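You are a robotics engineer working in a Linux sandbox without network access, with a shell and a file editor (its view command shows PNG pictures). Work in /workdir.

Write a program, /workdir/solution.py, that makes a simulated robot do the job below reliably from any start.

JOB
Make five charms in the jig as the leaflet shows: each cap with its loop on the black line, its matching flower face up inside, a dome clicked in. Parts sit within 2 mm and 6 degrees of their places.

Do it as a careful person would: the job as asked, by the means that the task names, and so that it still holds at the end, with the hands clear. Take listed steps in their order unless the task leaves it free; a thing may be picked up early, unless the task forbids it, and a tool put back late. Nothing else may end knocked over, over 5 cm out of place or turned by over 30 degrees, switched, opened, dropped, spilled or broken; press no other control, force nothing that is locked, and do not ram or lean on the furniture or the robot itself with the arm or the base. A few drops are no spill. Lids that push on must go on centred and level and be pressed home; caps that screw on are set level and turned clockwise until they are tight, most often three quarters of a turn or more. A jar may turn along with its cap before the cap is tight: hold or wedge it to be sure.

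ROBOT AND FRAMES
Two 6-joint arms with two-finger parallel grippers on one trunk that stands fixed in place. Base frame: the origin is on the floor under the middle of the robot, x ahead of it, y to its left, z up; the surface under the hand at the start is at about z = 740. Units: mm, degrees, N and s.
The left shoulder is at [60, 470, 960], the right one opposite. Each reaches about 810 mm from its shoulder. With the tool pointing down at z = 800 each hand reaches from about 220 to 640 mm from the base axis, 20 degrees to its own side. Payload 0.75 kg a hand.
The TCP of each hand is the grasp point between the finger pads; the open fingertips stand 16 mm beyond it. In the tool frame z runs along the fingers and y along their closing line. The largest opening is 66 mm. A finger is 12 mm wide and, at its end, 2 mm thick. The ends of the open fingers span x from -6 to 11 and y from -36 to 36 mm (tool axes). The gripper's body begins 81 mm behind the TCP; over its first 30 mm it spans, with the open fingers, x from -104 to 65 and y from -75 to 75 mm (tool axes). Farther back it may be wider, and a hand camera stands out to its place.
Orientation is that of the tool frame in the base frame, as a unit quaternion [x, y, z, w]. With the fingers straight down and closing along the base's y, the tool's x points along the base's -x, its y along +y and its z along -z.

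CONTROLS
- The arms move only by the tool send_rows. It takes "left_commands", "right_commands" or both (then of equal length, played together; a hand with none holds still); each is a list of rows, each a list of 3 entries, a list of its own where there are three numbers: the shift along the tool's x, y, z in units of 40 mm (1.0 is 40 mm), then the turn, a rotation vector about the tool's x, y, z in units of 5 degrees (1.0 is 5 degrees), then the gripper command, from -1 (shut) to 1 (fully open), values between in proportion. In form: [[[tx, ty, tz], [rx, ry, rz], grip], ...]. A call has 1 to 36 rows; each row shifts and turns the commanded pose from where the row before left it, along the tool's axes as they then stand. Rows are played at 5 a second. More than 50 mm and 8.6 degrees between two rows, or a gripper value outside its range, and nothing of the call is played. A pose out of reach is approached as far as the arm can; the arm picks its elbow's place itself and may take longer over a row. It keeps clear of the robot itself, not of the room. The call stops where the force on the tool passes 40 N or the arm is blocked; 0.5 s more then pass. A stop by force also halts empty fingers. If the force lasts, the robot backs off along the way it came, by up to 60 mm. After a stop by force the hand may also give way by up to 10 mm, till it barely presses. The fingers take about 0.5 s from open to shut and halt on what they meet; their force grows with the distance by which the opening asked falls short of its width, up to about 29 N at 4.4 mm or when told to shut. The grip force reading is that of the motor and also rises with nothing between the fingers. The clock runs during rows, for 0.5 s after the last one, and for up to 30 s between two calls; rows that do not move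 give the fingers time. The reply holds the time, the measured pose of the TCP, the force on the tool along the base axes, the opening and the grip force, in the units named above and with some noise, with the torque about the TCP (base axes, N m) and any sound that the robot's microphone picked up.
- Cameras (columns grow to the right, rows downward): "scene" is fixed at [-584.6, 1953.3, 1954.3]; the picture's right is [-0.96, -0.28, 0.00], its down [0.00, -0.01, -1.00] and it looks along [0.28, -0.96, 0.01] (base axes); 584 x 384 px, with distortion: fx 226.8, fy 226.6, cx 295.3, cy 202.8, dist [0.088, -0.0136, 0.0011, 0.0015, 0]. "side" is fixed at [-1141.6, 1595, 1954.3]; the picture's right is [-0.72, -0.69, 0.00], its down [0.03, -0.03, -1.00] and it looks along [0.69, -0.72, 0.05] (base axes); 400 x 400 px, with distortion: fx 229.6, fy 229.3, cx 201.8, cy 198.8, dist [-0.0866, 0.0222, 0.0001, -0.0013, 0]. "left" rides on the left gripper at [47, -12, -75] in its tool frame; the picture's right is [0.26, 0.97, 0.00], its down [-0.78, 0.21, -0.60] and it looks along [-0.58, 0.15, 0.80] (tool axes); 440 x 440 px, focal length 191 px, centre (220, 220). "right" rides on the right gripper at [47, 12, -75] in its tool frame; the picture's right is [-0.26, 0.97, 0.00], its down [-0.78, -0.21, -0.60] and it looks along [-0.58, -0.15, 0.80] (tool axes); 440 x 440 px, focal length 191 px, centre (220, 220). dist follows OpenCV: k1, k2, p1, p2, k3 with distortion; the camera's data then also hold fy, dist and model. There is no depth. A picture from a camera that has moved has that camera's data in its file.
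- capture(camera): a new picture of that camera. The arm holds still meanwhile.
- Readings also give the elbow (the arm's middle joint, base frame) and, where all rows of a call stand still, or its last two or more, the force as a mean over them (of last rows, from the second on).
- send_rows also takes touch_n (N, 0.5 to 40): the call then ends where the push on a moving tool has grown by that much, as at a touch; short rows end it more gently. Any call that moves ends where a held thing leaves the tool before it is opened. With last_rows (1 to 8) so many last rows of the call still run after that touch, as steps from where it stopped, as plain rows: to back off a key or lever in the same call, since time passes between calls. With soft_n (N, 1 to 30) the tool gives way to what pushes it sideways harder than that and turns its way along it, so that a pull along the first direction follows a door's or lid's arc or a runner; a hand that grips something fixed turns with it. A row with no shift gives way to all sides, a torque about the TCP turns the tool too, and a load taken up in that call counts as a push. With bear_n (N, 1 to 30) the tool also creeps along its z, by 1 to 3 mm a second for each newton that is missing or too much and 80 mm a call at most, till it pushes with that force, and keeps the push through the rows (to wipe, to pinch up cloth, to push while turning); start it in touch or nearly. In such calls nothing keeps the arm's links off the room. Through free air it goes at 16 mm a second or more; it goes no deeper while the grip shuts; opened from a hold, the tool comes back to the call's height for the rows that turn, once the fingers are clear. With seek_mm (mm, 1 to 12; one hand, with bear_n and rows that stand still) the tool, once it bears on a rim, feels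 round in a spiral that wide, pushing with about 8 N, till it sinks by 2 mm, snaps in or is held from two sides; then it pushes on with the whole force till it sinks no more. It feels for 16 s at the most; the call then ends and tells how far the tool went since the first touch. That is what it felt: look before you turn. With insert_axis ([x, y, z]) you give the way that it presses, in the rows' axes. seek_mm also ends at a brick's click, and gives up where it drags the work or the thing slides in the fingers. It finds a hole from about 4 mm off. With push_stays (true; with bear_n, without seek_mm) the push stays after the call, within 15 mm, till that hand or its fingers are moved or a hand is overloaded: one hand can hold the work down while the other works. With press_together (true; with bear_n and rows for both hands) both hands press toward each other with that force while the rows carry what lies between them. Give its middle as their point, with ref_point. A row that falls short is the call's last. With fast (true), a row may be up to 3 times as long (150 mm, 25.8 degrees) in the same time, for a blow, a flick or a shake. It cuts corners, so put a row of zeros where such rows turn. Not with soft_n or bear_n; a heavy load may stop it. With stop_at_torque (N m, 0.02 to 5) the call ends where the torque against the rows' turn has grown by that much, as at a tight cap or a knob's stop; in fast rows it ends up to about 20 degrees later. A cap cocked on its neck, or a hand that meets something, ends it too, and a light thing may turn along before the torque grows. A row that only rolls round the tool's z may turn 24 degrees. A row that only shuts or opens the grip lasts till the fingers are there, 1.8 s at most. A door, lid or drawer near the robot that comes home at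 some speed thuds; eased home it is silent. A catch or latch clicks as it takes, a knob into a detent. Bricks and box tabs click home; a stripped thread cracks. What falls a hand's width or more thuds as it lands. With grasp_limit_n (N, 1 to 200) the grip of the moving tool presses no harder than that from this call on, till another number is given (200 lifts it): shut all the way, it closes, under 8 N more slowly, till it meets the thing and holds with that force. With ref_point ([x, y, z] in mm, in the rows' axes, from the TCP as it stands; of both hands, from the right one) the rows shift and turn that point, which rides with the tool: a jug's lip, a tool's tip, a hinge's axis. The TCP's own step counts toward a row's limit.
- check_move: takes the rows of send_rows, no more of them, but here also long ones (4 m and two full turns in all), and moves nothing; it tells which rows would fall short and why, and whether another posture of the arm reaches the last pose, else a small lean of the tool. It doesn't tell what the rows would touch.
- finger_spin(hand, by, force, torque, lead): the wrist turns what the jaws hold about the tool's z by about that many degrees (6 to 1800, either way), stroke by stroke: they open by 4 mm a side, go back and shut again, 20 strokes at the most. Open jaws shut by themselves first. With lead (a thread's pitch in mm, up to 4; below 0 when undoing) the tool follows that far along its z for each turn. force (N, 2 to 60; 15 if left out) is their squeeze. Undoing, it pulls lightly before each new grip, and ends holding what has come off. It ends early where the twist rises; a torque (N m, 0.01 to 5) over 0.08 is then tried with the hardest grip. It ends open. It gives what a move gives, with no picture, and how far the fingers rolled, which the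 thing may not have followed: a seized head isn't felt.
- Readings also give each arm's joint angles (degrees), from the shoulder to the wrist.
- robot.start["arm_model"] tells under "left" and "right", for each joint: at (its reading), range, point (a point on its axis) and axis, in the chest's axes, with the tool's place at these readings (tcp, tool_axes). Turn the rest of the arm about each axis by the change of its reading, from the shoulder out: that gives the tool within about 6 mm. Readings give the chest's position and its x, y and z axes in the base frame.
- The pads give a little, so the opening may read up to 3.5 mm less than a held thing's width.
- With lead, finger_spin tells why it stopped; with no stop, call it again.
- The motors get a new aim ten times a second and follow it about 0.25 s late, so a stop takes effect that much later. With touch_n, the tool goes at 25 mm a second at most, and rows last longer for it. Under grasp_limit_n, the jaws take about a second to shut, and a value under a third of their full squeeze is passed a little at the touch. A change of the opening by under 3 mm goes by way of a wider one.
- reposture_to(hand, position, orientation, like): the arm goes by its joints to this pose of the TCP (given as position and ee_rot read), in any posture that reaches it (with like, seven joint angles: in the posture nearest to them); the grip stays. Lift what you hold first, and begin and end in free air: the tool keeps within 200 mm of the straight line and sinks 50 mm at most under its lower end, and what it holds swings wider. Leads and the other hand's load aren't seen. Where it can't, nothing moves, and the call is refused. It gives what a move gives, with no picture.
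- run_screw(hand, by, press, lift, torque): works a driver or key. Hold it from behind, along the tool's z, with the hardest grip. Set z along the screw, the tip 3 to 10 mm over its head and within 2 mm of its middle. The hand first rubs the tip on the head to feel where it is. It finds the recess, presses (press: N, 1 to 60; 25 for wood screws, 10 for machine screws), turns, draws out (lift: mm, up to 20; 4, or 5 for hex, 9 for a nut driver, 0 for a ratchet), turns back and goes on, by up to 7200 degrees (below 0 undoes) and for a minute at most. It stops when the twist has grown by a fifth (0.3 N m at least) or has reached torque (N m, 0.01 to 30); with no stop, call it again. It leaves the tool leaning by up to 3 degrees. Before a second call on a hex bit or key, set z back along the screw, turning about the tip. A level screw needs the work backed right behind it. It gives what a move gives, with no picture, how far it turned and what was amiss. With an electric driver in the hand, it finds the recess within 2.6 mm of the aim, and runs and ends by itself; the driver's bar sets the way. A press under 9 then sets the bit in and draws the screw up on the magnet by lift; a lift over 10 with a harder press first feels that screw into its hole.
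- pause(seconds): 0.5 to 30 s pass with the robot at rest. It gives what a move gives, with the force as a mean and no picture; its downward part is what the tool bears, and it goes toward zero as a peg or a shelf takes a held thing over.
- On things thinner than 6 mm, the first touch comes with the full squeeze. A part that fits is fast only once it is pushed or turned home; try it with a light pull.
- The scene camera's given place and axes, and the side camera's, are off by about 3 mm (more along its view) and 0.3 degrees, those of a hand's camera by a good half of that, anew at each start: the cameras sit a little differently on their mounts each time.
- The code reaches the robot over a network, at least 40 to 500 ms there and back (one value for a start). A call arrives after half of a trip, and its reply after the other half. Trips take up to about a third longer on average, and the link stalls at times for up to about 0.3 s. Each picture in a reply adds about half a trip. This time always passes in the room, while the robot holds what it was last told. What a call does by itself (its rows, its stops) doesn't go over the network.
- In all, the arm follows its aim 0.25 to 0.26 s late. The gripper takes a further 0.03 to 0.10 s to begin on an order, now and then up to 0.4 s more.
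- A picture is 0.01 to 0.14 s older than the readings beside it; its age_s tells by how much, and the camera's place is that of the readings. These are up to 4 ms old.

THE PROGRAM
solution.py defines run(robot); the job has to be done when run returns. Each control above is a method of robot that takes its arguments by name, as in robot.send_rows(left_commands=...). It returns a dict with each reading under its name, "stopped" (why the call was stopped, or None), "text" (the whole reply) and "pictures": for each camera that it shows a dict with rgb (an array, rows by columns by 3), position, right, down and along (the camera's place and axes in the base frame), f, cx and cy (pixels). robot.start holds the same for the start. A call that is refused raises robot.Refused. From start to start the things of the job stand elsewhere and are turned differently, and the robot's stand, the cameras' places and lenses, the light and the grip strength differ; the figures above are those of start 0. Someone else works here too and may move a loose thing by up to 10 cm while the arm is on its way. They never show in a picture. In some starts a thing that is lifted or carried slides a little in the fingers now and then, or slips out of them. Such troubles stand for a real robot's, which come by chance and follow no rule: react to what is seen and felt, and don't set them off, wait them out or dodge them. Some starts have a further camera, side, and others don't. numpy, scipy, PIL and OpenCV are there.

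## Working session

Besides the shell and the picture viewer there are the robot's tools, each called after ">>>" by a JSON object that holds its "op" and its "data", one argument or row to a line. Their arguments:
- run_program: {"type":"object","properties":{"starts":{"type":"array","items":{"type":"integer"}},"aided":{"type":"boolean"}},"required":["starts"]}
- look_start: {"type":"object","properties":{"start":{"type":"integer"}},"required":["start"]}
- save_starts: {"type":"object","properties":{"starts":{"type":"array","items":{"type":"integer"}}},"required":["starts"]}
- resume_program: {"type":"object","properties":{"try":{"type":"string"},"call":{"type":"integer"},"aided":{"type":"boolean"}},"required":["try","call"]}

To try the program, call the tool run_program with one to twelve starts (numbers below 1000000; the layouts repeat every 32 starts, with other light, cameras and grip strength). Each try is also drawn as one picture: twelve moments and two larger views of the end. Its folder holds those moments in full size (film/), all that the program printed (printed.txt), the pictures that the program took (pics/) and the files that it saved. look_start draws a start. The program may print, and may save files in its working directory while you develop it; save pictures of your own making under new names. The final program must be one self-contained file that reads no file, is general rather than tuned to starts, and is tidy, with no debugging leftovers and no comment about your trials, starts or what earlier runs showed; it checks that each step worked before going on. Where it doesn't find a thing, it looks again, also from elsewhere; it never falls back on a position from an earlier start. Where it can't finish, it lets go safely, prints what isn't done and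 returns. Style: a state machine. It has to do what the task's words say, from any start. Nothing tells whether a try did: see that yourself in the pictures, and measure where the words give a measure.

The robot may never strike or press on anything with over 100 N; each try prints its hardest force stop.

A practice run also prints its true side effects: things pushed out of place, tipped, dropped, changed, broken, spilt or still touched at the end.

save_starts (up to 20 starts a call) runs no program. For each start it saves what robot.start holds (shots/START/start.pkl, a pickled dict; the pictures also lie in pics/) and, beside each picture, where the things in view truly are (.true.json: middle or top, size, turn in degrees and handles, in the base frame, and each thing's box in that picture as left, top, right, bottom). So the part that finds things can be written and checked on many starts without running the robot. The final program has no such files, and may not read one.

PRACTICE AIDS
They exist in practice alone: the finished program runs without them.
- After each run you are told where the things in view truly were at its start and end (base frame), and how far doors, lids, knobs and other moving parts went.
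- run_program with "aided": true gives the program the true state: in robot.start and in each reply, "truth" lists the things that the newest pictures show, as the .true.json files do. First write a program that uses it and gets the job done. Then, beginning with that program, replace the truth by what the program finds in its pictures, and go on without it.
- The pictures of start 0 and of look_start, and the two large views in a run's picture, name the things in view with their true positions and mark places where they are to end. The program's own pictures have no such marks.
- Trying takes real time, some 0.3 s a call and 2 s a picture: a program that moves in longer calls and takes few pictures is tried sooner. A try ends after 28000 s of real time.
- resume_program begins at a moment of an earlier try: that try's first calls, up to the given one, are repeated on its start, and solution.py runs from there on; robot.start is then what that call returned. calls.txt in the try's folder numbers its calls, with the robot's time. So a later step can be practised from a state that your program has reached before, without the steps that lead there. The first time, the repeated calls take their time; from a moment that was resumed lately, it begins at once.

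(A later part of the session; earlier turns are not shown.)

```bash
cd /workdir && sed -n 303,462p src/e_task.py
```

```text
            if part.kind is CAP and part.footing > 0 and (seated := self.see_seated(view, part)) is not None:
                self.part = seated
                return
        else:
            view = past_jig(view, self.jig)
        loose_dome = part.kind is DOME and not part.on_post
        seen = refit(view, part, SEATED if loose_dome else LEVEL, 10)
        if seen is not None and (glint(view, seen) > 0.1 if loose_dome else looks_right(view, replace(part, pose=seen))):
            part.pose = seen
            self.triangulate(part, view)
        elif others and not loose_dome:
            self.take_up(min(others, key=lambda other: flat_distance(other.place, part.place)))
            part = self.part
        else:
            self.forget(part.place)
            if loose_dome:
                self.blanks.append(part.place)
            self.lost_at = part.place
            raise Setback("it isn't where it was seen")
        if part.kind is not DOME and part.footing <= 0:
            part.footing = self.footing_of(part)
        if part.on_post:
            part.pose = pose(about_z(bearing(part.pose[:3, 0])), part.place)
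        if part.kind is CAP and (turned := find_loop(view, part.pose)) is not None:
            part.pose, part.turn_known = turned, True

    def may_lean(self, view):
        """Whether the part at hand needs a closer look, as it doesn't plainly sit level on a post."""
        part = self.part
        if part.kind is DOME or part.tilt_known:
            return False
        tipped = refit(past_jig(view, self.jig), part, TIPPED, 0)
        return tipped is None or tilt_of(tipped) > 7 or abs(part.place[2] - self.post_level(part.place)) > 3.5

    def heard_click(self):
        return any("snap" in sound for sound in self.sounds)

    def holding(self):
        return self.held is not None and self.arm.opening > self.kind.width - 5

    def see_held(self, view):
        """Takes the part's pose in the fingers from this view, as it may have slid there."""
        if not self.holding():
            raise Setback("it has slipped from the fingers")
        part = replace(self.part, pose=view.tool @ self.held, footing=0.0)
        firm, slid = refit(view, part, HELD, 3), None
        if self.kind is not DOME:
            slid = refit(view, part, TIPPED, 8)
        if slid is not None and (firm is None or norm(difference(firm, slid)[:3]) > 2 or norm(difference(firm, slid)[3:5]) > 6):
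            firm = slid
        if firm is None:
            return
        if self.kind is CAP and (turned := find_loop(view, firm, 2)) is not None:
            firm = turned
        self.held = inverse(view.tool) @ firm

    # ------------------------------------------------------------------ planning

    def seat(self):
        """Where the part of this step belongs, as the pose of the cap's underside."""
        cap = self.charm.cap
        return self.jig @ (pocket_pose(self.pocket) if cap is None else cap)

    def routes(self):
        spots = [np.r_[spot, self.post_level(spot) - POST_LEVEL] for spot in RELAY_SPOTS]
        spots = [spot for spot in spots if jig_distance(self.jig, spot) > 65
                 and all(flat_distance(spot, other.place) > 60 for other in self.sightings if other is not self.part)]
        return Routes(self.arms, self.part, self.seat(), spots)

    def plan_grip(self):
        part, routes = self.part, self.routes()
        others = [other.place for other in self.sightings if flat_distance(other.place, part.place) > 22]
        others += [post - (0, 0, 7) for post in self.posts if flat_distance(post, part.place) > 12]
        others = [place for place in others if flat_distance(place, part.place) < 70]
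        tools, low = part.pose @ routes.grips, not self.on_jig(part.place)
        costs = crowding(tools, part.kind.width + SPARE, self.jig if low else None, others) + low * np.degrees(np.abs(tools[..., 2, 1]))
        costs = np.array([costs + 15 * low * hidden_share((tools @ CAMERA_MOUNT[side])[..., :3, 3] + (0, 0, 18), self.jig, part.place)
                          + 1.5 * (side != self.arm.side) for side in SIDES])
        for side, failed in self.failed_grips:
            costs[SIDES.index(side)] += 4 * (np.linalg.norm(tools[..., :3, :3] - failed[:3, :3], axis=(-1, -2)) < 0.4)
        side, self.grip = routes.best_grip(costs)
        self.use(side)

    def release_pose(self, turn):
        """The tool's pose that holds the part over its seat, with the fingers just clear of the jig or the cap's rim."""
        tool = inverse(self.held)
        lift = self.kind.clearance - carry(tool, hand_points(self.kind.width + 4))[:, 2].min()
        return self.seat() @ turn @ above(tool, max(lift, 1.0))

    def reach_seat(self, grips, further_costs=0.0):
        """Hovers over the seat by the easiest of these grips and returns it, once a picture shows the seat there."""
        for _ in range(3):
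            seat = self.seat()
            costs = [strain(arm, seat @ grips) + np.abs(LEANS)[:, None] / 2 + 4 * (arm is not self.arm) + further_costs
                     + np.linalg.norm((seat @ grips - self.arm.tool)[..., :3, :3], axis=(-1, -2)) for arm in self.arms.values()]
            if not np.isfinite(np.min(costs)):
                break
            side, lean, heading = cheapest(costs)
            self.use(SIDES[side])
            self.arm.grip = FULL_OPENING
            self.go(above(seat @ grips[lean, heading], 18))
            if not self.see_jig(self.arm.look()):
                self.find_jig()
            elif norm(self.seat()[:3, 3] - seat[:3, 3]) < 10:
                return grips[lean, heading]
        raise Setback("the hand doesn't get to its pocket")

    # ------------------------------------------------------------------ states

    def wake(self):
        for side, arm in self.arms.items():
            arm.reposture(self.parking(side))
            arm.set_grip(FULL_OPENING)
            arm.look()
        return State.CALIBRATE

    def calibrate(self):
        """Each arm looks at the jig from many poses, which shows how it differs from its readings."""
        if self.jig is None:
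            self.find_jig()
        side = self.arm.side if self.arm.side not in self.calibrated else next(s for s in SIDES if s not in self.calibrated)
        self.use(side)
        gains, misses = [], 0
        for along, distance, swing, lean in CALIBRATION_VIEWS:
            goal = viewpoint(side, carry(self.jig, (along, 0, 0)), distance, swing, lean)
            if not np.isfinite(strain(self.arm, goal)):
                continue
            self.go(goal)
            view = self.arm.look()
            if self.see_jig(view):
                gains.append(colour_gains(view, self.jig))
                if len(gains) > 3:
                    self.note_parts(view)
            elif (misses := misses + 1) == 2:
                self.find_jig()
                self.use(side)
        if len(gains) < 4 or self.arm.mount is None:
            raise Setback(f"the {side} camera shows too little of the jig or of its own fingers")
        gains = [gain for gain in gains if gain is not None]
        self.arm.gains = self.arm.gains * (np.median(gains, 0) if gains else 1)
        self.calibrated.add(side)
        return State.CHOOSE if len(self.calibrated) == 2 else State.CALIBRATE

    def choose(self):
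        """Goes on with the leaflet's first open step; when none is left, each charm gets a last look."""
        self.part, self.lost_at, self.failed_grips = None, None, []
        for self.pocket, self.kind in LEAFLET:
            if self.charm.lacks(self.kind) and not self.charm.abandoned:
                return State.PRESS if self.kind is DOME and self.charm.dome else State.SEARCH
        for self.pocket, charm in enumerate(self.charms):
            if not charm.reviewed and not charm.abandoned:
                charm.reviewed = True
                return State.CHECK_CAP
        return State.FINISH

    def search(self):
        """Finds the part for this step: where it was lost, if it was; else among those seen so far; else anywhere."""
        lost_at, self.lost_at = self.lost_at, None
        if lost_at is not None and (part := self.search_round(lost_at, 0 if self.kind is DOME else 65)):
            return self.take_up(part, fallen=True)
```

```bash
cd /workdir && cat src/c_parts.py
```

```text
# ---------------------------------------------------------------------------- the parts

# A part's frame lies in the middle of its underside; a cap's loop points along y.
RIM, FLOOR, FLOOR_RADIUS, TEETH, TEETH_RADIUS, TEETH_DEPTH = 6.0, 1.6, 12.72, 21, 14.89, 0.97
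LOOP, LOOP_RADIUS = np.array([0.0, 18.8, 5.6]), 3.4
FLOWER_RADIUS, FLOWER_TOP = 12.53, 1.7
DOME_RADIUS, DOME_WALL, DOME_TOP, POST_RADIUS = 12.7, 4.8, 8.0, 8.77
POST_HEIGHT = 8.0
LEVEL = np.r_[5.0, 5.0, 8.0, 1.0, 1.0, 0.01]  # spreads for fits of a round edge: a part that lies flat,
TIPPED = np.r_[5.0, 5.0, 5.0, 10.0, 10.0, 0.01]  # one that may be tipped,
HELD = np.r_[1.0, 1.0, 1.0, 2.0, 2.0, 0.01]  # one that sits in the fingers as it was taken,
LEANING = np.r_[5.0, 5.0, 8.0, 15.0, 15.0, 0.01]  # one that may lean on something,
ASKEW = np.r_[5.0, 5.0, 2.0, 8.0, 8.0, 0.01]  # one that lies in or on a cap,
SEATED = np.r_[2.0, 2.0, 0.3, 0.5, 0.5, 0.01]  # and one that rests in the jig


@dataclass(frozen=True)
class Kind:
    name: str
    width: float  # across the fingers
    gauge: float  # what the opening reads when they hold it
    waist: float  # height at which it is held
    toe: float  # height to which the fingers' lowest corner reaches
    seat: float  # height of its place over the pocket's floor
    clearance: float  # height of the fingers over that floor when they let it go
    squeeze: float  # N


CAP = Kind("cap", 31.2, 30.8, 5.8, 2.8, 0.0, POCKET_DEPTH + 1.5, 12.0)
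FLOWER = Kind("flower", 25.4, 24.0, 0.85, -1.7, FLOOR, RIM + 2.0, 6.0)
DOME = Kind("dome", 25.4, 24.4, 2.8, -0.8, FLOOR + FLOWER_TOP, RIM + 2.2, 12.0)


@dataclass(eq=False)
class Part:
    kind: Kind
    colour: int  # None for a dome
    pose: np.ndarray
    merit: float = 0.0  # how clearly it was seen
    footing: float = -POST_HEIGHT  # height of the surface round it, in its own frame
    lining: float = FLOOR  # height of the pale floor or flower in a cap
    turn_known: bool = False  # whether a cap's loop has been seen
    tilt_known: bool = False  # whether it has been put down flat, or looked at from several sides
    rays: list = field(default_factory=list)  # of its sightings: the arm, its joints, and eye and part in its tool frame

    @property
    def place(self):
        return self.pose[:3, 3]

    @property
    def on_post(self):
        return self.footing == -POST_HEIGHT


def toward_eye(points, eye):
    """How squarely the outside of a part at these points faces the camera, from -1 to 1."""
    return unit(points * (1, 1, 0)) @ unit(eye)


def over_rim(points, eye):
    """Whether these points inside a cap show over its rim."""
    crossing = points + (eye - points) * (RIM - points[:, 2:]) / (eye[2] - points[:, 2:])
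    return np.hypot(crossing[:, 0], crossing[:, 1]) < TEETH_RADIUS - 1.2


def floor_model(colour, height=FLOOR):
    edges = arc((0, 0, height), FLOOR_RADIUS, 48, LABEL_RGB[colour] - WHITE_RGB)
    return lambda eye: edges[over_rim(edges.points, eye)]


def teeth_edges(view, t):
    """The cap's toothed outline, where it stands against the background."""
    def outline(teeth):
        angles, radii = 2 * np.pi * teeth / TEETH, TEETH_RADIUS + TEETH_DEPTH * (4 * np.abs(teeth % 1 - 0.5) - 1)
        return np.c_[radii * np.cos(angles), radii * np.sin(angles), np.full(len(teeth), RIM)]
    teeth = (np.arange(TEETH)[:, None] + (0.16, 0.34, 0.66, 0.84)).ravel()
    points, eye = outline(teeth), view.eye(t)
    away = bearing(-eye)
    wall = np.median(view.colours_at(carry(t, ring(13.8, RIM - 1.3, 12, away - 60, away + 60))), 0)
    contrast = view.colours_at(carry(t, points * (1.2, 1.2, 1))) - wall
    edges = Edges(points, unit(outline(teeth + 0.01) - points), contrast / (np.abs(contrast).sum(1, keepdims=True) + 1))
    return edges[toward_eye(points, eye) < 0.2]


def teeth_turn(view, t):
    """The small turn about its axis that brings the model's teeth onto those in the picture."""
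    edges = teeth_edges(view, t)
    points = ring(TEETH_RADIUS, RIM, 8 * TEETH)
    pixels = view.project(carry(t, points))
    use = view.sees(pixels) & (toward_eye(points, view.eye(t)) < 0.2)
    wall = -view.colours(pixels) @ np.median(edges.contrast, 0)
    wall -= np.convolve(np.r_[wall[-4:], wall, wall[:3]], np.ones(8) / 8, "valid")
    return np.degrees(np.angle((use * wall * np.exp(1j * TEETH * np.arctan2(points[:, 1], points[:, 0]))).sum())) / TEETH


def loop_colours(view, t, turns, spokes, offsets):
    """The log colours at these offsets from the loop's wire, for the cap at t turned by each of these angles,
    and for which turns that place shows."""
    axes = np.array([about_z(angle).T for angle in turns])
    pixels = np.array([view.project(carry(t, (LOOP + spokes * (LOOP_RADIUS + d)) @ axes)) for d in offsets])
    return np.log(view.colours(pixels) + 12), view.sees(pixels).mean((0, 2)) > 0.7


def fit_cap(view, cap, spread, shift):
    """A cap's pose. Its turn is fitted only up to whole teeth, and a known one is kept where they show badly."""
    floor = floor_model(cap.colour, cap.lining)
    rough = view.fit(floor, cap.pose, spread, shift, (4, 3, 2))
    if rough.support < 0.6:
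        return rough
    t = rough.pose @ pose(about_z(teeth_turn(view, rough.pose)))
    teeth = teeth_edges(view, t)
    fine = view.fit(lambda eye: floor(eye) + teeth, t, np.r_[spread[:5], 5.0], 0, (1.5, 1.5, 1.5))
    return rough if cap.turn_known and fine.support < 0.85 else fine


def find_loop(view, t, teeth=TEETH // 2):
    """t turned by at most so many whole teeth so that its loop is where the picture has it; None if that isn't clear."""
    turns = np.arange(-teeth, teeth + 1) * 360 / TEETH
    (inner, wire, outer), seen = loop_colours(view, t, turns, ring(1, 0, 16, -30, 210), (-1.8, 0, 1.8))
    ridge = np.maximum(wire - np.maximum(inner, outer), 0.5 * (np.minimum(inner, outer) - wire)).max(-1)
    strengths = seen * np.sort(np.clip(ridge, 0, 0.25), 1)[:, :12].mean(1)
    second, best = np.sort(strengths)[-2:]
    return t @ pose(about_z(turns[np.argmax(strengths)])) if best > max(0.03, 1.6 * second) else None


def seated_cap(view, cap):
    """The pose of a cap in a pocket. Its teeth show badly there, so its turn is read from the grey loop on the wood."""
    fit = view.fit(floor_model(cap.colour, cap.lining), cap.pose, SEATED, 4, (3, 2, 1.5))
    if fit.support < 0.7:
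        return None
    turns, flanks = np.arange(-180, 180, 0.5), np.vstack([ring(1, 0, 8, -35, 55), ring(1, 0, 8, 125, 215)])
    colours, seen = loop_colours(view, fit.pose, turns, flanks, (0, 1, 2, 3))
    colours -= np.median(colours[3], axis=1, keepdims=True)
    grey, dark = np.tanh(colours @ (-1, 0, 1) / 0.15).mean(-1), np.tanh(np.maximum(-colours.mean(-1), 0) / 0.3).mean(-1)
    merit = seen * (grey[0] + 0.5 * grey[1] - grey[2] - dark[2]) * np.where(np.abs(turns) < 28, 1.0, 0.35)
    near = np.abs(turns - turns[np.argmax(merit)]) < 10
    weights = np.maximum(merit[near] - 0.85 * merit.max() - 0.15 * np.median(merit[near]), 0) + 1e-9
    return fit.pose @ pose(about_z(np.average(turns[near], weights=weights)))


def flower_model(eye):
    return arc((0, 0, FLOWER_TOP), FLOWER_RADIUS, 48, DARKER)


def post_model(eye):
    edges = arc((0, 0, 0), POST_RADIUS, 48, np.array([-1.5, 1, 1]))
    return edges[toward_eye(edges.points, eye * (1, 1, 0)) < 0.15]


def dome_merit(view, t, shifts, count=36):
    """How well the outline of a clear dome shows at t, shifted by each of these in its own axes.

    The outline may be brighter or darker than what is behind it, so only its roughness counts,
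    against that of the background just outside.
    """
    spokes, eyes = ring(DOME_RADIUS, 0, count), view.eye(t) - shifts
    far = unit(eyes) @ spokes.T < DOME_RADIUS ** 2 / np.linalg.norm(eyes, axis=1, keepdims=True)
    points = shifts[:, None] + spokes + far[..., None] * (0, 0, DOME_WALL)
    pixels = view.project(carry(t, points))
    along = unit(view.project(carry(t, points + 0.01 * np.cross((0, 0, 1), spokes))) - pixels)
    outward = along[..., ::-1] * (-1, 1)
    deep, inner, a, b, c = (sum(view.shades(pixels + d * outward + k * along) for k in (-1.2, 0, 1.2)) / 3
                            for d in (-1.6, -0.3, 1.2, 2.7, 4.2))
    slope = (c - a) / 3
    rough = np.maximum(np.abs(inner - a + 1.5 * slope), np.abs(deep - a + 2.8 * slope))
    calm = 1.5 * np.abs(a - 2 * b + c)
    seen = view.sees(pixels + 2 * outward) & view.sees(pixels - outward)
    return (seen * (rough - calm) / (rough + calm + 0.03)).sum(1) / np.maximum(seen.sum(1), count / 2)


def glint(view, t):
    """The strength of the brightest small spot on a dome at t: its glass mirrors the lamps."""
    pixels = view.project(carry(t, np.vstack([ring(radius, DOME_WALL + 1, 64) for radius in np.arange(0.5, 12.5, 0.6)])))
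    return float((view.spots(pixels) * view.sees(pixels)).max())


def along_ray(view, t, across, depths):
    """Shifts of t, in its own axes: a square of these ticks at each of these heights along the camera's ray."""
    ray = view.eye(t) / view.eye(t)[2]
    return np.array([(x, y, 0) for x in across for y in across]) + np.asarray(depths)[:, None, None] * ray


def fit_dome(view, t, spread):
    """A dome's pose from its outline alone; only its place is fitted."""
    across, depths = np.linspace(-2.5, 2.5, 26) * min(spread[0], 2.4), np.linspace(-2, 2, 9) * min(spread[2], 4)
    shifts = along_ray(view, t, across, depths).reshape(-1, 3)
    merit = dome_merit(view, t, shifts)
    weight = 40 * merit - 0.5 * np.square(shifts / spread[:3]).sum(1)
    best = int(np.argmax(weight))
    weight = np.exp(weight - weight[best])
    return Fit(t @ pose(None, weight @ shifts / weight.sum()), float(merit[best]), 0, None)


def refit(view, part, spread, shift=6):
    """The part's pose in this view, starting from where it is thought to be; None if it doesn't show there."""
    if part.kind is CAP:
        fit, least = fit_cap(view, part, spread, shift), 0.72
    elif part.kind is FLOWER:
        fit, least = view.fit(flower_model, part.pose, spread, shift, (3, 2, 1.5, 1.5)), 0.65
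    elif part.on_post:
        fit, least = view.fit(post_model, part.pose, spread, shift, (3, 2, 1.5, 1.5), 0.02), 0.7
    else:
        fit, least = fit_dome(view, part.pose, spread), 0.3
    return fit.pose if fit.support > least else None


def fit_leaning(views, part):
    """The pose of a cap or a flower that may lean any way; None if it doesn't show.

    To one view a round edge looks alike when it leans toward the camera or away from it; the other views decide.
    """
    model = flower_model if part.kind is FLOWER else floor_model(part.colour, part.lining)
    level, options = pose(about_z(bearing(part.pose[:3, 0])), part.place), []
    views = [view for view in views if view.sees(view.project(carry(level, ring(FLOWER_RADIUS)))).mean() > 0.6]
    for view, tipping in itertools.product(views, np.vstack([np.zeros(3), ring(28, 0, 6)])):
        fit = view.fit(model, level @ pose(turn(tipping)), LEANING, 12, (6, 4, 3, 2, 1.5))
        if fit.support > 0.7 and fit.pose[2, 2] > 0.5:
            fits = [other.fit(model, fit.pose, HELD, 3, (2, 1.5)) for other in views]
            changes = np.array([difference(fit.pose, other.pose) for other in fits])
            supports = np.array([other.support for other in fits])
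            agreement = (supports - 0.01 * np.square(changes / HELD).sum(1)).mean()
            options.append((agreement, varied(fit.pose, np.average(changes, 0, supports + 1e-9))))
    agreement, t = max(options, key=lambda option: option[0], default=(0, None))
    return t if agreement > 0.55 else None


# ---------------------------------------------------------------------------- spotting parts

CHROMA_AXES = np.array([1.0, -0.5 + 0.866j, -0.5 - 0.866j], np.complex64)
TINTS, BROWN = (2.0, 50.0, -148.0, 133.0, -74.0), 22.0  # directions of chroma
TINT_WIDTHS = (24.0, 28.0, 40.0, 48.0, 38.0)
BLEED = 0.45  # how much of the background's colour runs into a cap's thin wall


def chroma(rgb):
    """Hue and saturation as a complex number, whatever the strength of the light."""
    return np.log(rgb + 10) @ CHROMA_AXES


def tint(chromas, direction, width=24.0):
    """How strongly colours lean toward this direction and no other; it is about halved at width degrees off."""
    turned = chromas * np.complex64(np.exp(-1j * np.radians(direction)))
    return np.maximum(turned.real - np.abs(turned.imag) * 24 / width, 0)


def middling(chromas):
    return np.median(chromas.real) + 1j * np.median(chromas.imag)


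def colours_round(view, t, radius, z):
    return view.colours_at(carry(t, ring(radius, z, 16)))


class Chart:
    """A view's chroma redrawn from straight above, for things at one level."""
    MARGIN = 18  # cells
    CELL = 1.5

    def __init__(self, view, level):
        eye = view.camera[:3, 3]
        half = 1.5 * (eye[2] - level) + self.MARGIN * self.CELL
        ticks = np.arange(-half, half, self.CELL)
        self.points = np.stack(np.broadcast_arrays(eye[0] + ticks, eye[1] + ticks[:, None], level), -1)
        pixels = view.project(self.points)
        self.chroma = chroma(view.colours(pixels))
        self.free = view.sees(pixels) & (unit(eye - self.points)[..., 2] > 0.55)

    def _around(self, image, radius, count=12):
        size = len(image) - 2 * self.MARGIN
        corners = self.MARGIN + (ring(radius, 0, count)[:, :2] / self.CELL).round().astype(int)
        return np.array([image[j:j + size, i:i + size] for i, j in corners])

    def around(self, radius):
        """For each cell, the chroma on a circle round it."""
        return self._around(self.chroma, radius)

    def peaks(self, merits, least):
        """The places round which the merit is high in most directions, as (merit, point)."""
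        merit = np.sort(merits * self._around(self.free, 14), 0)[2:7].mean(0).astype(np.float32)
        top = (merit > least) & (merit == cv2.dilate(merit, np.ones((17, 17))))
        return zip(merit[top], self._around(self.points, 0, 1)[0][top])


def shows_flower(view, t, colour):
    """Whether a flower of this colour lies face up at t."""
    petals, margin = (chroma(colours_round(view, t, radius, FLOWER_TOP)) for radius in (5.5, 11.2))
    return np.median(tint(petals - margin[np.argsort(np.abs(margin))[:8]].mean(), TINTS[colour])) > 0.15


def looks_right(view, part):
    """Whether the colours in and round a fitted part are those of its kind."""
    if part.kind is FLOWER:
        return shows_flower(view, part.pose, part.colour)
    if part.kind is CAP:
        floor, behind = colours_round(view, part.pose, 10.5, part.lining), colours_round(view, part.pose, 20.0, RIM)
        walls = np.array([colours_round(view, part.pose, *at) for at in ((13.2, 3), (13.7, 4), (14.2, 5), (14.8, 5.5))])
        wall, pale = walls[np.argmin(walls.sum(-1), 0), np.arange(len(floor))], middling(chroma(floor))
        own = middling(chroma(wall) - pale - BLEED * (chroma(behind) - pale))
        return (abs(wrap(np.degrees(np.angle(own)) - TINTS[part.colour])) < TINT_WIDTHS[part.colour] and abs(own) > 0.14
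                and abs(pale) < 0.4 and np.median(floor.min(-1)) > 2 * np.median(wall.min(-1)))
    post, beside = (colours_round(view, part.pose, radius, 0) for radius in (5.0, 17.0))
    brown = np.sort(tint(chroma(post), BROWN))[2] > np.sort(tint(chroma(beside), BROWN))[-4] + 0.04
    return (brown and np.sort(np.abs(chroma(post)))[-3] < 0.55 and np.median(post) < 1.15 * np.median(beside)
            and fit_dome(view, part.pose, np.r_[0.6, 0.6, 1.5]).support + glint(view, part.pose) > 0.5)


def spot_parts(view, level, fallen=False):
    """The caps, the flowers and the domes on posts that this view shows at about that level. Fallen ones may lean."""
    chart, found = Chart(view, level), []

    def consider(kind, colour, height, peaks):
        for merit, point in peaks:
            guess = Part(kind, colour, pose(None, point - (0, 0, height)), float(merit))
            part = replace(guess, pose=refit(view, guess, LEVEL, 4))
            if part.pose is None and fallen and kind is not DOME:
                part.pose = fit_leaning([view], guess)
            if part.pose is not None and looks_right(view, part):
                if kind is CAP and (turned := find_loop(view, part.pose)) is not None:
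                    part.pose = turned
                found.append(part)

    middle, beside = chart.around(5.5), chart.around(16)
    bleed = middle + BLEED * (chart.around(22) - middle)
    walls = np.array([chart.around(radius) - bleed for radius in (12, 13.5, 15, 16.5)])
    for colour, (direction, width) in enumerate(zip(TINTS, TINT_WIDTHS)):
        consider(CAP, colour, 4.0, chart.peaks(tint(walls, direction, width).max(0) * (np.abs(middle) < 0.4), 0.08))
        consider(FLOWER, colour, FLOWER_TOP, chart.peaks(tint(middle, direction) - tint(beside, direction), 0.25))
    consider(DOME, None, 0.0, chart.peaks(tint(chart.around(4), BROWN) - tint(beside, BROWN), 0.08))
    return found


def spot_loose_domes(views, surface):
    """The upright domes on the plane of the pose surface, within about 100 mm of its origin.

    An outline counts only where most of the views also show a glint.
    """
    ticks = np.arange(-100, 100, 0.7)
    shifts = np.stack(np.broadcast_arrays(ticks, ticks[:, None], 0.0), -1)
    disc = cv2.getStructuringElement(cv2.MORPH_ELLIPSE, (31, 31))
    tops = [view.project(carry(surface, shifts + (0, 0, DOME_WALL + 1))) for view in views]
    sparkle = np.median([cv2.dilate(view.spots(top) * view.sees(top), disc) for view, top in zip(views, tops)], 0)
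    merit, outline, likely = np.minimum(sparkle, 0.6) / 2, np.zeros_like(sparkle), sparkle > 0.13
    if not likely.any():
        return []
    for view in views:
        outline[likely] = dome_merit(view, surface, shifts[likely])
        merit += cv2.GaussianBlur(cv2.dilate(outline, np.ones((3, 3))), (0, 0), 0.7) / len(views)
    top = (merit > 0.5) & (merit == cv2.dilate(merit, disc))
    return [Part(DOME, None, surface @ pose(None, shift), float(value), 0.0) for shift, value in zip(shifts[top], merit[top])]
```

```bash
cd /workdir && cat src/d_arm.py src/d_plan.py spy.py hook_slip.py
```

```text
# ---------------------------------------------------------------------------- the arms

class Setback(Exception):
    """A step didn't work; the job can go on by looking again."""


def tip_of(tool):
    return carry(tool, TIP)


def tool_with_tip(axes, tip):
    return pose(axes, np.asarray(tip, float) - axes @ TIP)


class Arm:
    """One arm with its gripper and camera. All poses are true ones, by way of the calibration.

    Friction makes each joint stop short of its aim. That lag is learnt for both directions and added to
    the aim on the way; at the end the aim is put in the middle between them, so that the joint doesn't creep on.
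    """
    SCATTER = np.array([0.06, 0.13, 0.18, 0.13, 0.22])  # of a joint's small step, degrees
    STIFFNESS = np.array([80.0, 230.0, 150.0, 30.0, 70.0, 12.0])  # N m per radian

    def __init__(self, robot, side, calibration, sounds):
        self.robot, self.side, self.calibration, self.sounds = robot, side, calibration, sounds
        self.mount, self.gains = None, np.ones(3)
        self.grip = FULL_OPENING
        self.lag = {1: np.array([0.3, 0.2, 0.55, 0.15, 0.1, 0.25]), -1: np.array([-0.3, -1.1, -0.15, -0.15, -0.3, -0.25])}
        self.lessons = {1: np.zeros(6), -1: np.zeros(6)}
        self._read(robot.start)
        self.aim = self.q.copy()

    def _read(self, reply):
        read = pose(from_quaternion(reply[self.side + "_ee_rot"]), reply[self.side + "_position"])
        self.q = blend_readings(self.side, read, np.delete(reply[self.side + "_joint angles"], 2))
        self.opening = float(reply[self.side + "_width"])
        self.sounds.extend(line for line in reply["text"].splitlines() if line.startswith("heard"))

    @property
    def tool(self):
        return self.calibration.tool(self.side, self.q)

    @property
    def tip(self):
        return tip_of(self.tool)

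    def joints(self, tool):
        return self.calibration.joints(self.side, tool)

    def look(self):
        picture = self.robot.capture(camera=self.side)["pictures"][self.side]
        u, _, v = np.linalg.svd(np.array([picture["right"], picture["down"], picture["along"]]).T)
        self.q = joints_at(self.side, pose(u @ v, picture["position"]) @ inverse(CAMERA_MOUNT[self.side]))
        view = View(picture, self.tool, CAMERA_MOUNT[self.side], self.opening, self.gains)
        if self.mount is None:
            self.mount = fit_mount(view, self.opening)
        return view if self.mount is None else View(picture, self.tool, self.mount, self.opening, self.gains)

    def reposture(self, tool):
        """Goes to a pose in free air by the joints. Unlike rows, this also fixes what the commanded pose is."""
        aim = self.joints(tool) + self._lags()
        asked = tool_at(self.side, aim)
        self._read(self.robot.reposture_to(hand=self.side, position=asked[:3, 3].tolist(),
                                           orientation=to_quaternion(asked).tolist(), like=np.insert(aim, 2, 0).tolist()))
        self.aim = aim

    def play(self, aims, **options):
        """Sends these joint aims as rows."""
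        rows = []
        for aim in aims:
            aim = np.r_[aim[:2], max(aim[2], 22.0), aim[3:]]
            step = difference(tool_at(self.side, self.aim), tool_at(self.side, aim))
            for parts in range(int(max(norm(step[:3]) / 42, norm(step[3:]) / 7.5)) + 1, 0, -1):
                following = self.aim + (aim - self.aim) / parts
                step = difference(tool_at(self.side, self.aim), tool_at(self.side, following))
                rows.append([(step[:3] / 40).tolist(), (step[3:] / 5).tolist(), 2 * self.grip / FULL_OPENING - 1])
                self.aim = following
        for first in range(0, len(rows), 36):
            reply = self.robot.send_rows(**{self.side + "_commands": rows[first:first + 36]}, **options)
            self._read(reply)
            if reply["stopped"]:
                self.aim = self.q + (0 if "now the measured" in reply["text"] + reply["stopped"] else self._lags())
                raise Setback(f"the {self.side} arm was {reply['stopped']}")

    def set_grip(self, opening, **options):
        self.grip = float(np.clip(opening, 0.0, FULL_OPENING))
        self.play([self.aim], **options)

    def _lags(self, way=0):
        """The lags of joints that turn that way (1 or -1) or rest (0)."""
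        return (self.lag[1] + self.lag[-1] + way * (self.lag[1] - self.lag[-1])) / 2

    def _arrive(self, aims, target, way, rate):
        """Plays aims that lead to the joint angles target, and learns from how far the joints miss them."""
        self.play(aims + [aims[-1], target + self._lags()])
        for w in (1, -1):
            share, fresh = np.abs(way) * np.where(way == w, 1.0, 0.4), 1 / (1 + self.lessons[w])
            self.lag[w] = self.lag[w] + share * np.maximum(rate, fresh) * np.clip(target - self.q, -0.45 - fresh, 0.45 + fresh)
            self.lessons[w] += way == w

    def _line(self, start, goal, step, swing):
        """Poses from start to goal: the tip goes straight, and the hand turns the way its wrist allows."""
        ends = []
        for tool in (start, goal):
            ahead = bearing(wrist_of(self.side, tool))
            heading = ahead + wrap(heading_of(tool) - ahead)
            ends.append((tip_of(tool), heading, about_z(-heading) @ tool[:3, :3]))
        (p0, h0, r0), (p1, h1, r1) = ends
        tipping = turn_vector(r0.T @ r1)
        count = int(np.ceil(max(norm(p1 - p0) / step, np.hypot(h1 - h0, norm(tipping)) / swing))) + 1
        for s in np.arange(1, count + 1) / count:
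            s = 0.5 * s + 0.5 * s * s * (3 - 2 * s)
            tool = tool_with_tip(about_z(h0 + s * (h1 - h0)) @ r0 @ turn(s * tipping), p0 + s * (p1 - p0))
            yield within_reach(self.side, tool, WRIST_REACH + 3)

    def move(self, *goals, step=30.0, swing=6.0):
        """Goes through the goals on straight lines, by at most about step mm and swing degrees a row."""
        aims, start, anchor, way = [], self.tool, self.q.copy(), np.zeros(6)
        for goal in goals:
            for tool in self._line(start, goal, step, swing):
                q = self.joints(tool)
                going = np.abs(q - anchor) > 0.08
                way, anchor = np.where(going, np.sign(q - anchor), way), np.where(going, q, anchor)
                aims.append(q + self._lags(way))
            start = goal
        self._arrive(aims, q, way, 0.3)

    def travel(self, goal, level):
        """Goes to the goal with the tip no lower than level on the way, unless the goal is right beside it."""
        if flat_distance(self.tip, tip_of(goal)) < 15 and norm(difference(self.tool, goal)[3:]) < 15:
            self.move(goal, step=15.0)
        else:
            self.move(*(above(t, level - tip_of(t)[2]) for t in (self.tool, goal) if tip_of(t)[2] < level - 1), goal)

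    def _slopes(self, point):
        """How a point that rides with the tool moves with each joint, in mm per degree."""
        return np.array([carry(self.calibration.tool(self.side, self.q + 0.01 * e), point) - carry(self.tool, point)
                         for e in np.eye(6)]).T / 0.01

    def pushes(self, point, direction, forces):
        """Presses ever harder, yielding after each force. The aims are those that load the soft joints
        as such a force at point does, so that the point doesn't wander sideways."""
        slopes, start = self._slopes(point), carry(self.tool, point)
        per_newton = direction @ slopes * np.degrees(1) ** 2 / 1000 / self.STIFFNESS
        aim = self.q + self._lags(np.clip(per_newton / 0.05, -1, 1))
        for force in forces:
            moved = carry(self.tool, point) - start
            aside = moved - (moved @ direction) * direction
            aim[:3] -= 0.7 * np.linalg.solve(slopes[:, :3], aside)
            self.play([aim + force * per_newton] * 2)
            yield (carry(self.tool, point) - start) @ direction

    def _nudge(self, goal, point, tolerance):
        """The joint steps that best take out a small error. Each joint that moves adds scatter, so few do."""
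        def error(q):
            tool = self.calibration.tool(self.side, q)
            return np.r_[(carry(goal, point) - carry(tool, point)) / tolerance, turn_vector(goal @ inverse(tool))[:2] / 1.3]
        now = error(self.q)
        slope = np.array([(now - error(self.q + 0.05 * e)) / 0.05 for e in np.eye(6)[:5]]).T
        options = []
        for joints in (list(c) for n in (1, 2, 3, 4, 5) for c in itertools.combinations(range(5), n)):
            steps = np.zeros(6)
            steps[joints] = np.linalg.solve(slope[:, joints].T @ slope[:, joints] + 0.3 * np.eye(len(joints)), slope[:, joints].T @ now)
            cost = norm(now - slope @ steps[:5]) ** 2 + 0.5 * norm(slope[:, joints] * self.SCATTER[joints]) ** 2
            options.append((cost, steps))
        return min(options, key=lambda option: option[0])[1]

    def settle(self, goal, tolerance, point=TIP, spin=1.5, tries=8):
        """Corrects till point, which rides with the tool, is within tolerance (flat, upright) of its goal.

        A correction can make things worse, so the tolerance widens with each.
        """
        for attempt in range(tries + 1):
            error, twist = carry(goal, point) - carry(self.tool, point), difference(self.tool, goal)[3:]
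            flat, upright = np.array(tolerance) * (1 + 0.6 * attempt / tries)
            placed = np.hypot(*error[:2]) < flat and abs(error[2]) < upright and norm(twist[:2]) < 2.5
            if placed and abs(twist[2]) < spin or attempt == tries:
                return placed and abs(twist[2]) < spin
            steps = np.zeros(6) if placed else self._nudge(goal, point, np.array(tolerance)[[0, 0, 1]])
            left = difference(self.calibration.tool(self.side, self.q + steps), goal)[5]
            steps[5] = MIRROR[self.side] * left * (abs(left) > 0.6 * spin)
            self._arrive([self.q + steps + self._lags(np.sign(steps))], self.q + steps, np.sign(steps), 0.4)


# ---------------------------------------------------------------------------- choosing grips

FINGER_FACE = np.array([(-6.4, 0, 0.6), (-1.3, 0, 15.6), (9.0, 0, 15.6), (11.4, 0, 0.6)])
FINGER_CORNERS = np.array([(9, 0, 15.6), (-1.3, 0, 15.6), (9, 2, 15.6), (-1.3, 2, 15.6), (10.5, 6, 7), (-4, 5, 7),
                           (12, 10, -2), (-7, 8, -2), (16.5, 26, -28), (-16, 20, -28), (25, 30, -48)])
BODY_CORNERS = np.array([(x, y, -81.0) for x in (-104, -20, 65) for y in (-75, -38, 0, 38, 75)]
                        + [(60, y, -66.0) for y in (-30, 0, 30)])  # the last are the camera's
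LEANS = np.array([-18, -12, -6, 0, 6, 12, 18, 24, 29, 34, 38, 42, 46])
HEADINGS = np.arange(0, 360, 15)
TURNS = np.array([pose(about_z(heading)) for heading in HEADINGS])
CAP_HEADINGS = (45, 75, 105, 135, 225, 255, 285, 315)  # there a cap sits firmly between the pads, with its loop free
SPARE = 12.0  # how much wider than a part the fingers open beside it
TABLE, POST_LEVEL = 740.0, 17.0  # about the table's height, and that of the posts' tops over it


def grip_on(waist, toe, lean):
    """The tool's pose in a part's frame: the fingers' faces cross the waist right beside the part's middle."""
    axes = leaning(0, lean)
    heights = FINGER_FACE @ axes[2]
    heights += toe - waist - heights.min()
    crossings = [a + (b - a) * ha / (ha - hb) for a, b, ha, hb in zip(FINGER_FACE, FINGER_FACE[1:], heights, heights[1:])
                 if ha * hb < 0]
    return pose(axes, (0, 0, waist) - axes @ np.mean(crossings, 0))


def hand_points(opening):
    fingers = FINGER_CORNERS + (0, opening / 2, 0)
    return np.vstack([fingers, fingers * (1, -1, 1), BODY_CORNERS])


def beyond(value, limit):
    return np.maximum(value - limit, 0.0)


def strain(arm, tools):
    """How awkward these poses are for the arm; infinite where they should not be asked for."""
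    swing, shoulder, _, roll, pitch, spin = np.moveaxis(arm.joints(tools), -1, 0)
    reach = np.linalg.norm(wrist_of(arm.side, tools), axis=-1)
    possible = ((reach < WRIST_REACH) & (swing < MOST_SWING) & (shoulder < 73) & (pitch > 16) & (pitch < 118)
                & (np.abs(spin) < 162) & (tools[..., 2, 2] < -0.64) & (tools[..., 2, 0] < 0.42))
    cost = (beyond(reach, 540) / 5 + beyond(reach, 574) / 2 + beyond(swing, 58) + beyond(shoulder, 66)
            + beyond(30, pitch) / 2 + beyond(np.abs(spin), 145) / 2 + (spin / 110) ** 2 + (roll / 25) ** 2)
    return np.where(possible, cost, np.inf)


def jig_distance(jig, points):
    local = carry(inverse(jig), points)
    return np.hypot(np.linalg.norm(beyond(np.abs(local[..., :2]), JIG_HALF), axis=-1), beyond(local[..., 2], 0))


def crowding(tools, opening, jig, others):
    """The cost of having the open hand near the jig, if one is given, or near the parts at these places."""
    points = hand_points(opening) @ np.swapaxes(tools[..., :3, :3], -1, -2) + tools[..., None, :3, 3]
    gap = np.full(points.shape[:-1], np.inf) if jig is None else jig_distance(jig, points)
    for other in others:
        beside = np.linalg.norm(points[..., :2] - other[:2], axis=-1)
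        gap = np.minimum(gap, np.hypot(beyond(beside, 16), beyond(points[..., 2], other[2] + 7)))
    return beyond(7, gap.min(-1)) ** 2


def hidden_share(eyes, jig, place):
    """How much of a part that lies lower than the jig's top the jig hides from these camera places."""
    eyes, rim = carry(inverse(jig), eyes)[..., None, :], carry(inverse(jig), place + ring(14, 0, 8))
    crossings = rim + (eyes - rim) * rim[:, 2:] / (rim[:, 2:] - eyes[..., 2:])
    return (np.abs(crossings[..., :2]) < JIG_HALF).all(-1).mean(-1)


def grips_on(waist, toe):
    """A table of grips over lean and heading."""
    return TURNS @ np.array([grip_on(waist, toe, lean) for lean in LEANS])[:, None]


def cheapest(costs):
    return np.unravel_index(np.argmin(costs), np.shape(costs))


def viewpoint(side, point, distance, swing=0.0, lean=None):
    """A pose from which the hand's camera sees point, with the tip about that distance from it."""
    if lean is None:
        lean = np.clip((flat_distance(point, SHOULDER[side]) - 520) / 4.5, 0, 32)
    axes = leaning(bearing(point - SHOULDER[side]) + swing, lean)
    return within_reach(side, tool_with_tip(axes, point - distance * axes[:, 2]), 565.0)


class Routes:
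    """The costs of all ways of bringing a part to its seat: at once, or by way of a spot on the table,
    where it is put down and taken anew. Tables run over arm, lean and heading."""

    def __init__(self, arms, part, seat, spots):
        self.arms, self.part, kind = arms, part, part.kind
        self.grips = grips_on(max(kind.waist, part.footing + 0.4), max(kind.toe, part.footing))
        self.handling = np.abs(LEANS)[:, None] / 3 + (LEANS[:, None] < 0) + 0.0 * HEADINGS
        self.seating = self._strains(seat)
        if kind is CAP:
            self.handling[:, ~np.isin(HEADINGS, CAP_HEADINGS)] = np.inf
        else:
            self.seating[:] = self.seating.min(2, keepdims=True)
        self.relaying = np.full_like(self.seating, np.inf)
        self.relays = np.array([pose(None, spot) @ TURNS for spot in spots]).reshape(-1, len(HEADINGS), 4, 4)
        self.onward = np.zeros(self.relays.shape[:2])
        for n, spot in enumerate(spots):
            table = self._strains(pose(None, spot))
            for k in range(len(HEADINGS)):
                there = np.roll(table, -k, 2)
                self.onward[n, k] = (there + self.handling + self.seating).min() + (40 if kind is FLOWER else 10)
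                self.relaying = np.minimum(self.relaying, there + self.onward[n, k])

    def _strains(self, t):
        return np.array([strain(self.arms[side], t @ self.grips) for side in SIDES])

    def best_grip(self, further_costs):
        """The arm and the tool's pose in the part's frame."""
        costs = self._strains(self.part.pose) + self.handling + np.minimum(self.seating, self.relaying) + further_costs
        side, lean, heading = cheapest(costs)
        if not np.isfinite(costs.min()):
            raise Setback("it lies out of reach")
        return SIDES[side], self.grips[lean, heading]

    def best_relay(self, arm, held):
        """The cost and the pose of putting the held part down on the table."""
        costs = np.minimum(self.onward, 999) + strain(arm, self.relays @ inverse(held))
        return (costs.min(), self.relays[cheapest(costs)]) if costs.size else (np.inf, None)


# ---- development log
import pickle,time as _time,traceback as _tb
np.set_printoptions(precision=2,suppress=True,linewidth=170)
SPY=[];TAG=[''];JOB=[None];NOW=[0.0]
_read0,_look0,_init0=Arm._read,Arm.look,Job.__init__
def _truth(r):
    t=r.get('truth')
    if not t: return None
    if isinstance(t,dict): t=t.get('things',t)
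    try: return [(x['name'],x['centre'],x['yaw'],x.get('tilt')) for x in t if any(k in x['name'] for k in ('cap','disc','dome','jig'))]
    except Exception: return t
LAST=[None]
def _read1(a,r):
    _read0(a,r);s=a.side;NOW[0]=r['time']
    if hasattr(a,'aim'): SPY.append(dict(what='rows',tag=TAG[0],side=s,t=r['time'],real=_time.time(),aim=a.aim.copy(),q=a.q,lag={k:v.copy() for k,v in a.lag.items()},tool=a.tool,f=np.array(r[s+'_ft_force']),tq=np.array(r[s+'_ft_torque']),w=a.opening,gf=r[s+'_grasp_force'],grip=a.grip,stopped=r['stopped'],truth=_truth(r),text='\n'.join(l for l in r['text'].splitlines() if not l.startswith(('left_','right_','time','chest','head pan','right joints','left joints')))))
def _look1(a):
    v=_look0(a);j=JOB[0];p=j.part
    SPY.append(dict(what='look',tag=TAG[0],side=a.side,t=NOW[0],real=_time.time(),q=a.q,tool=v.tool,w=a.opening,rgb=cv2.imencode('.png',(v.rgb/a.gains).round().clip(0,255).astype('u1'))[1],gains=a.gains,mount=v.mount,jig=j.jig,cal=a.calibration.state.copy(),pocket=j.pocket,kind=j.kind.name,held=j.held,part=None if p is None else p.pose,footing=None if p is None else p.footing,cap=j.charm.cap,truth=LAST[0],flower=j.charm.flower,filled=[k for k,c in enumerate(j.charms) if c.cap is not None]));return v
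class _Robot:
    def __init__(s,r): s.r=r
    def __getattr__(s,k): return getattr(s.r,k)
    def capture(s,**k):
        x=s.r.capture(**k);LAST[0]=_truth(x);NOW[0]=x.get('time',NOW[0]);return x
def _init1(j,robot): JOB[0]=j;_init0(j,_Robot(robot))
Arm._read,Arm.look,Job.__init__=_read1,_look1,_init1
def note(*a): SPY.append(dict(what='note',tag=TAG[0],t=NOW[0],text=' '.join(str(x) for x in a)))
_print=print
def print(*a): note('PRINT',*a);_print(f'[{NOW[0]:.0f}]',*a)
def _wrap(name):
    f=getattr(Job,name)
    def g(j):
        TAG[0]=name;note('>',name,COLOURS[j.pocket],j.kind.name);r=f(j)
        if name=='approach' and r is State.GRASP: T=j.part.pose@j.grip;note('  ',j.arm.side,'at',j.part.place.round(0),'foot',j.part.footing,'tilt',round(tilt_of(j.part.pose)),'lean',round(np.degrees(np.arcsin(-T[2,0]))),'reach',round(norm(wrist_of(j.arm.side,T))),'q',joints_at(j.arm.side,T).round(0))
        if name=='carry' and r is State.PLACE: T=j.release_pose(j.turn);note('   reach',round(norm(wrist_of(j.arm.side,T))),'q',joints_at(j.arm.side,T).round(0))
        return r
    setattr(Job,name,g)
for _n in 'wake calibrate choose search examine approach grasp carry place set_down check_cap check_flower centre press recover finish'.split(): _wrap(_n)
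_held0=Job.see_held
def _held1(j,v):
    b=j.held;_held0(j,v);note('   held',difference(b,j.held),j.arm.opening)
Job.see_held=_held1
_settle0=Arm.settle
def _settle1(a,goal,tol,point=TIP,*x,**k):
    n=len(SPY);e0=carry(a.tool,point)-carry(goal,point);r=_settle0(a,goal,tol,point,*x,**k);note('   settle',r,len(SPY)-n,e0,carry(a.tool,point)-carry(goal,point));return r
Arm.settle=_settle1
_seated0=seated_cap
def seated_cap(v,cap):
    r=_seated0(v,cap);note('   seated',None if r is None else difference(JOB[0].jig@pocket_pose(cap.colour),r));return r
_run0=run
def run(robot):
    t0=_time.time();c0=_time.process_time()
    try: _run0(robot)
    except Exception: print(_tb.format_exc()[-1200:])
    finally:
        pickle.dump(SPY,open('spy.pkl','wb'));open('notes.txt','w').write('\n'.join(f"{l['t']:6.1f} {l['text']}" for l in SPY if l['what']=='note'))
        _print('sim',NOW[0],'real',round(_time.time()-t0),'cpu',round(_time.process_time()-c0),'calls',sum(l['what']=='rows' for l in SPY),'looks',sum(l['what']=='look' for l in SPY))


# ---- development: lets parts fall on the way
MOST_SETBACKS=5
_carryH=Job.carry;PLAN={}
def _carryH1(j):
    if not PLAN:
        PLAN['rng']=rng=np.random.default_rng(int(abs(j.robot.start['left_position'][0])*10))
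        for kind,n in (('cap',1),('flower',2),('dome',2)):
            for k in rng.choice(5,n,replace=False): PLAN[int(k),kind]=True
    rng=PLAN['rng']
    if PLAN.pop((j.pocket,j.kind.name),False):
        TAG[0]='drop';arm=j.arm;here=arm.tip;seat=j.seat()[:3,3];d=flat_distance(here,seat)
        s=rng.uniform(6,16)/d if rng.random()<.4 else rng.uniform(0,1.05)
        p=here+s*(seat-here);p[2]=max(j.safe_level,here[2]) if s*d>16 else here[2]
        j.go(within_reach(arm.side,shifted(arm.tool,p-here),585.))
        arm.set_grip(FULL_OPENING);arm.set_grip(0)
        raise Setback(f'DROP {arm.tip.round(0)}')
    return _carryH(j)
Job.carry=_carryH1
```

```bash
cd /workdir && sed -n 292,306p src/e_task.py; cat t_smoke.py; cat ed.py; cat sp.py
```

```text
        if seen is None or norm(difference(place, seen)[:2]) > 2.2:
            return None
        return replace(cap, pose=seen, footing=POCKET_DEPTH, turn_known=True, tilt_known=True)

    def see_part(self, view):
        """Takes the pose of the part at hand from this view; the part or the jig may have been moved meanwhile."""
        part, on_jig, in_jig = self.part, self.on_jig(self.part.place), inverse(self.jig) @ self.part.pose
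        self.see_jig(view)
        others = list(filter(self.wanted, self.note_parts(view)))
        if on_jig:
            part.pose = self.jig @ in_jig
            if part.kind is CAP and part.footing > 0 and (seated := self.see_seated(view, part)) is not None:
                self.part = seated
                return
        else:
from sp import *
class Stub(Job):
    def __init__(s,views):
        st=pickle.load(open('shots/0/start.pkl','rb'))
        class R: start=st;Refused=KeyError
        Job.__init__(s,R());s.V=views;s.n=0;l=views[0];s.arm=s.arms[l['side']];s.calibration.state=l['cal'].copy();s.jig=l['jig'];s.calibration.jig=l['jig']
        s.arm.look=lambda:s.look_at(0,0)
    def look_at(s,*a):
        l=s.V[s.n%len(s.V)];s.n+=1;s.arm.q=l['q'];return view_of(l)
    def go(s,g): pass
    def use(s,x): pass
C=pickle.load(open('loose.pkl','rb'))
for c in C[:14]:
    j=Stub([c['views'][min(i,len(c['views'])-1)] for i in (3,0,1,4,2,3,3,3)]);j.kind=DOME;j.lost_at=c['tip'];j.posts=[np.array([500,-200,757+c['off'][2]])]*9
    try:
        r=j.search();p=j.part;print(c['run'],c['how'],c['z'],r.name,(p.place-c['p']+(0,0,4)).round(),p.footing,round(p.merit,2),end=' ');j.n=0;j.V=[c['views'][3]];print(j.approach().name)
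    except Setback as e: print(c['run'],'setback',e)
for r,t0,k,kind in (('022_start160',151,0,FLOWER),('022_start170',130,0,FLOWER),('022_start175',171,0,FLOWER),('022_start187',378,3,CAP),('022_start172',376,2,CAP),('022_start163',111,0,CAP),('022_start181',102,1,CAP)):
    L=load(r);V=looks(L,t0);j=Stub(V);j.pocket,j.kind=k,kind;x=[x for x in V[-1]['truth'] if COLOURS[k] in x[0] and ('cap' in x[0])==(kind is CAP)][0];j.lost_at=np.array(x[1])
    try:
        s=j.search();print(r,x,s.name,j.part.place.round(),round(tilt_of(j.part.pose)),end=' ');j.examine();print(j.part.place.round(),round(tilt_of(j.part.pose)),j.part.footing,end=' ');print(j.approach().name)
    except Setback as e: print(r,'setback',e)
def sub(path,a,b,n=1):
    s=open(path).read();assert s.count(a)>=1,(path,a);open(path,'w').write(s.replace(a,b) if n==0 else s.replace(a,b,n))
def between(path,a,b):
    s=open(path).read();i=s.index(a);return s[i:s.index(b,i)] if b else s[i:]
def span(path,a,b,new): sub(path,between(path,a,b),new)
G,V,C,A,P,T=('src/'+n+'.py' for n in 'a_geom b_view c_parts d_arm d_plan e_task'.split())
from dev import *
def load(run):
    return pickle.load(open(glob.glob(f'/workdir/runs/{run}/spy.pkl')[0],'rb'))
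def view_of(l):
    rgb=cv2.imdecode(l['rgb'],1)
    return View(dict(rgb=rgb,f=l.get('f',191.0),cx=220,cy=220),l['tool'],l['mount'],l['w'],l['gains'])
def looks(L,t0=0,t1=1e9,tag=None): return [l for l in L if l['what']=='look' and t0<=l['t']<=t1 and (tag is None or l['tag']==tag)]
def rows(L,t0=0,t1=1e9,tag=None): return [l for l in L if l['what']=='rows' and t0<=l['t']<=t1 and (tag is None or l['tag']==tag)]
```

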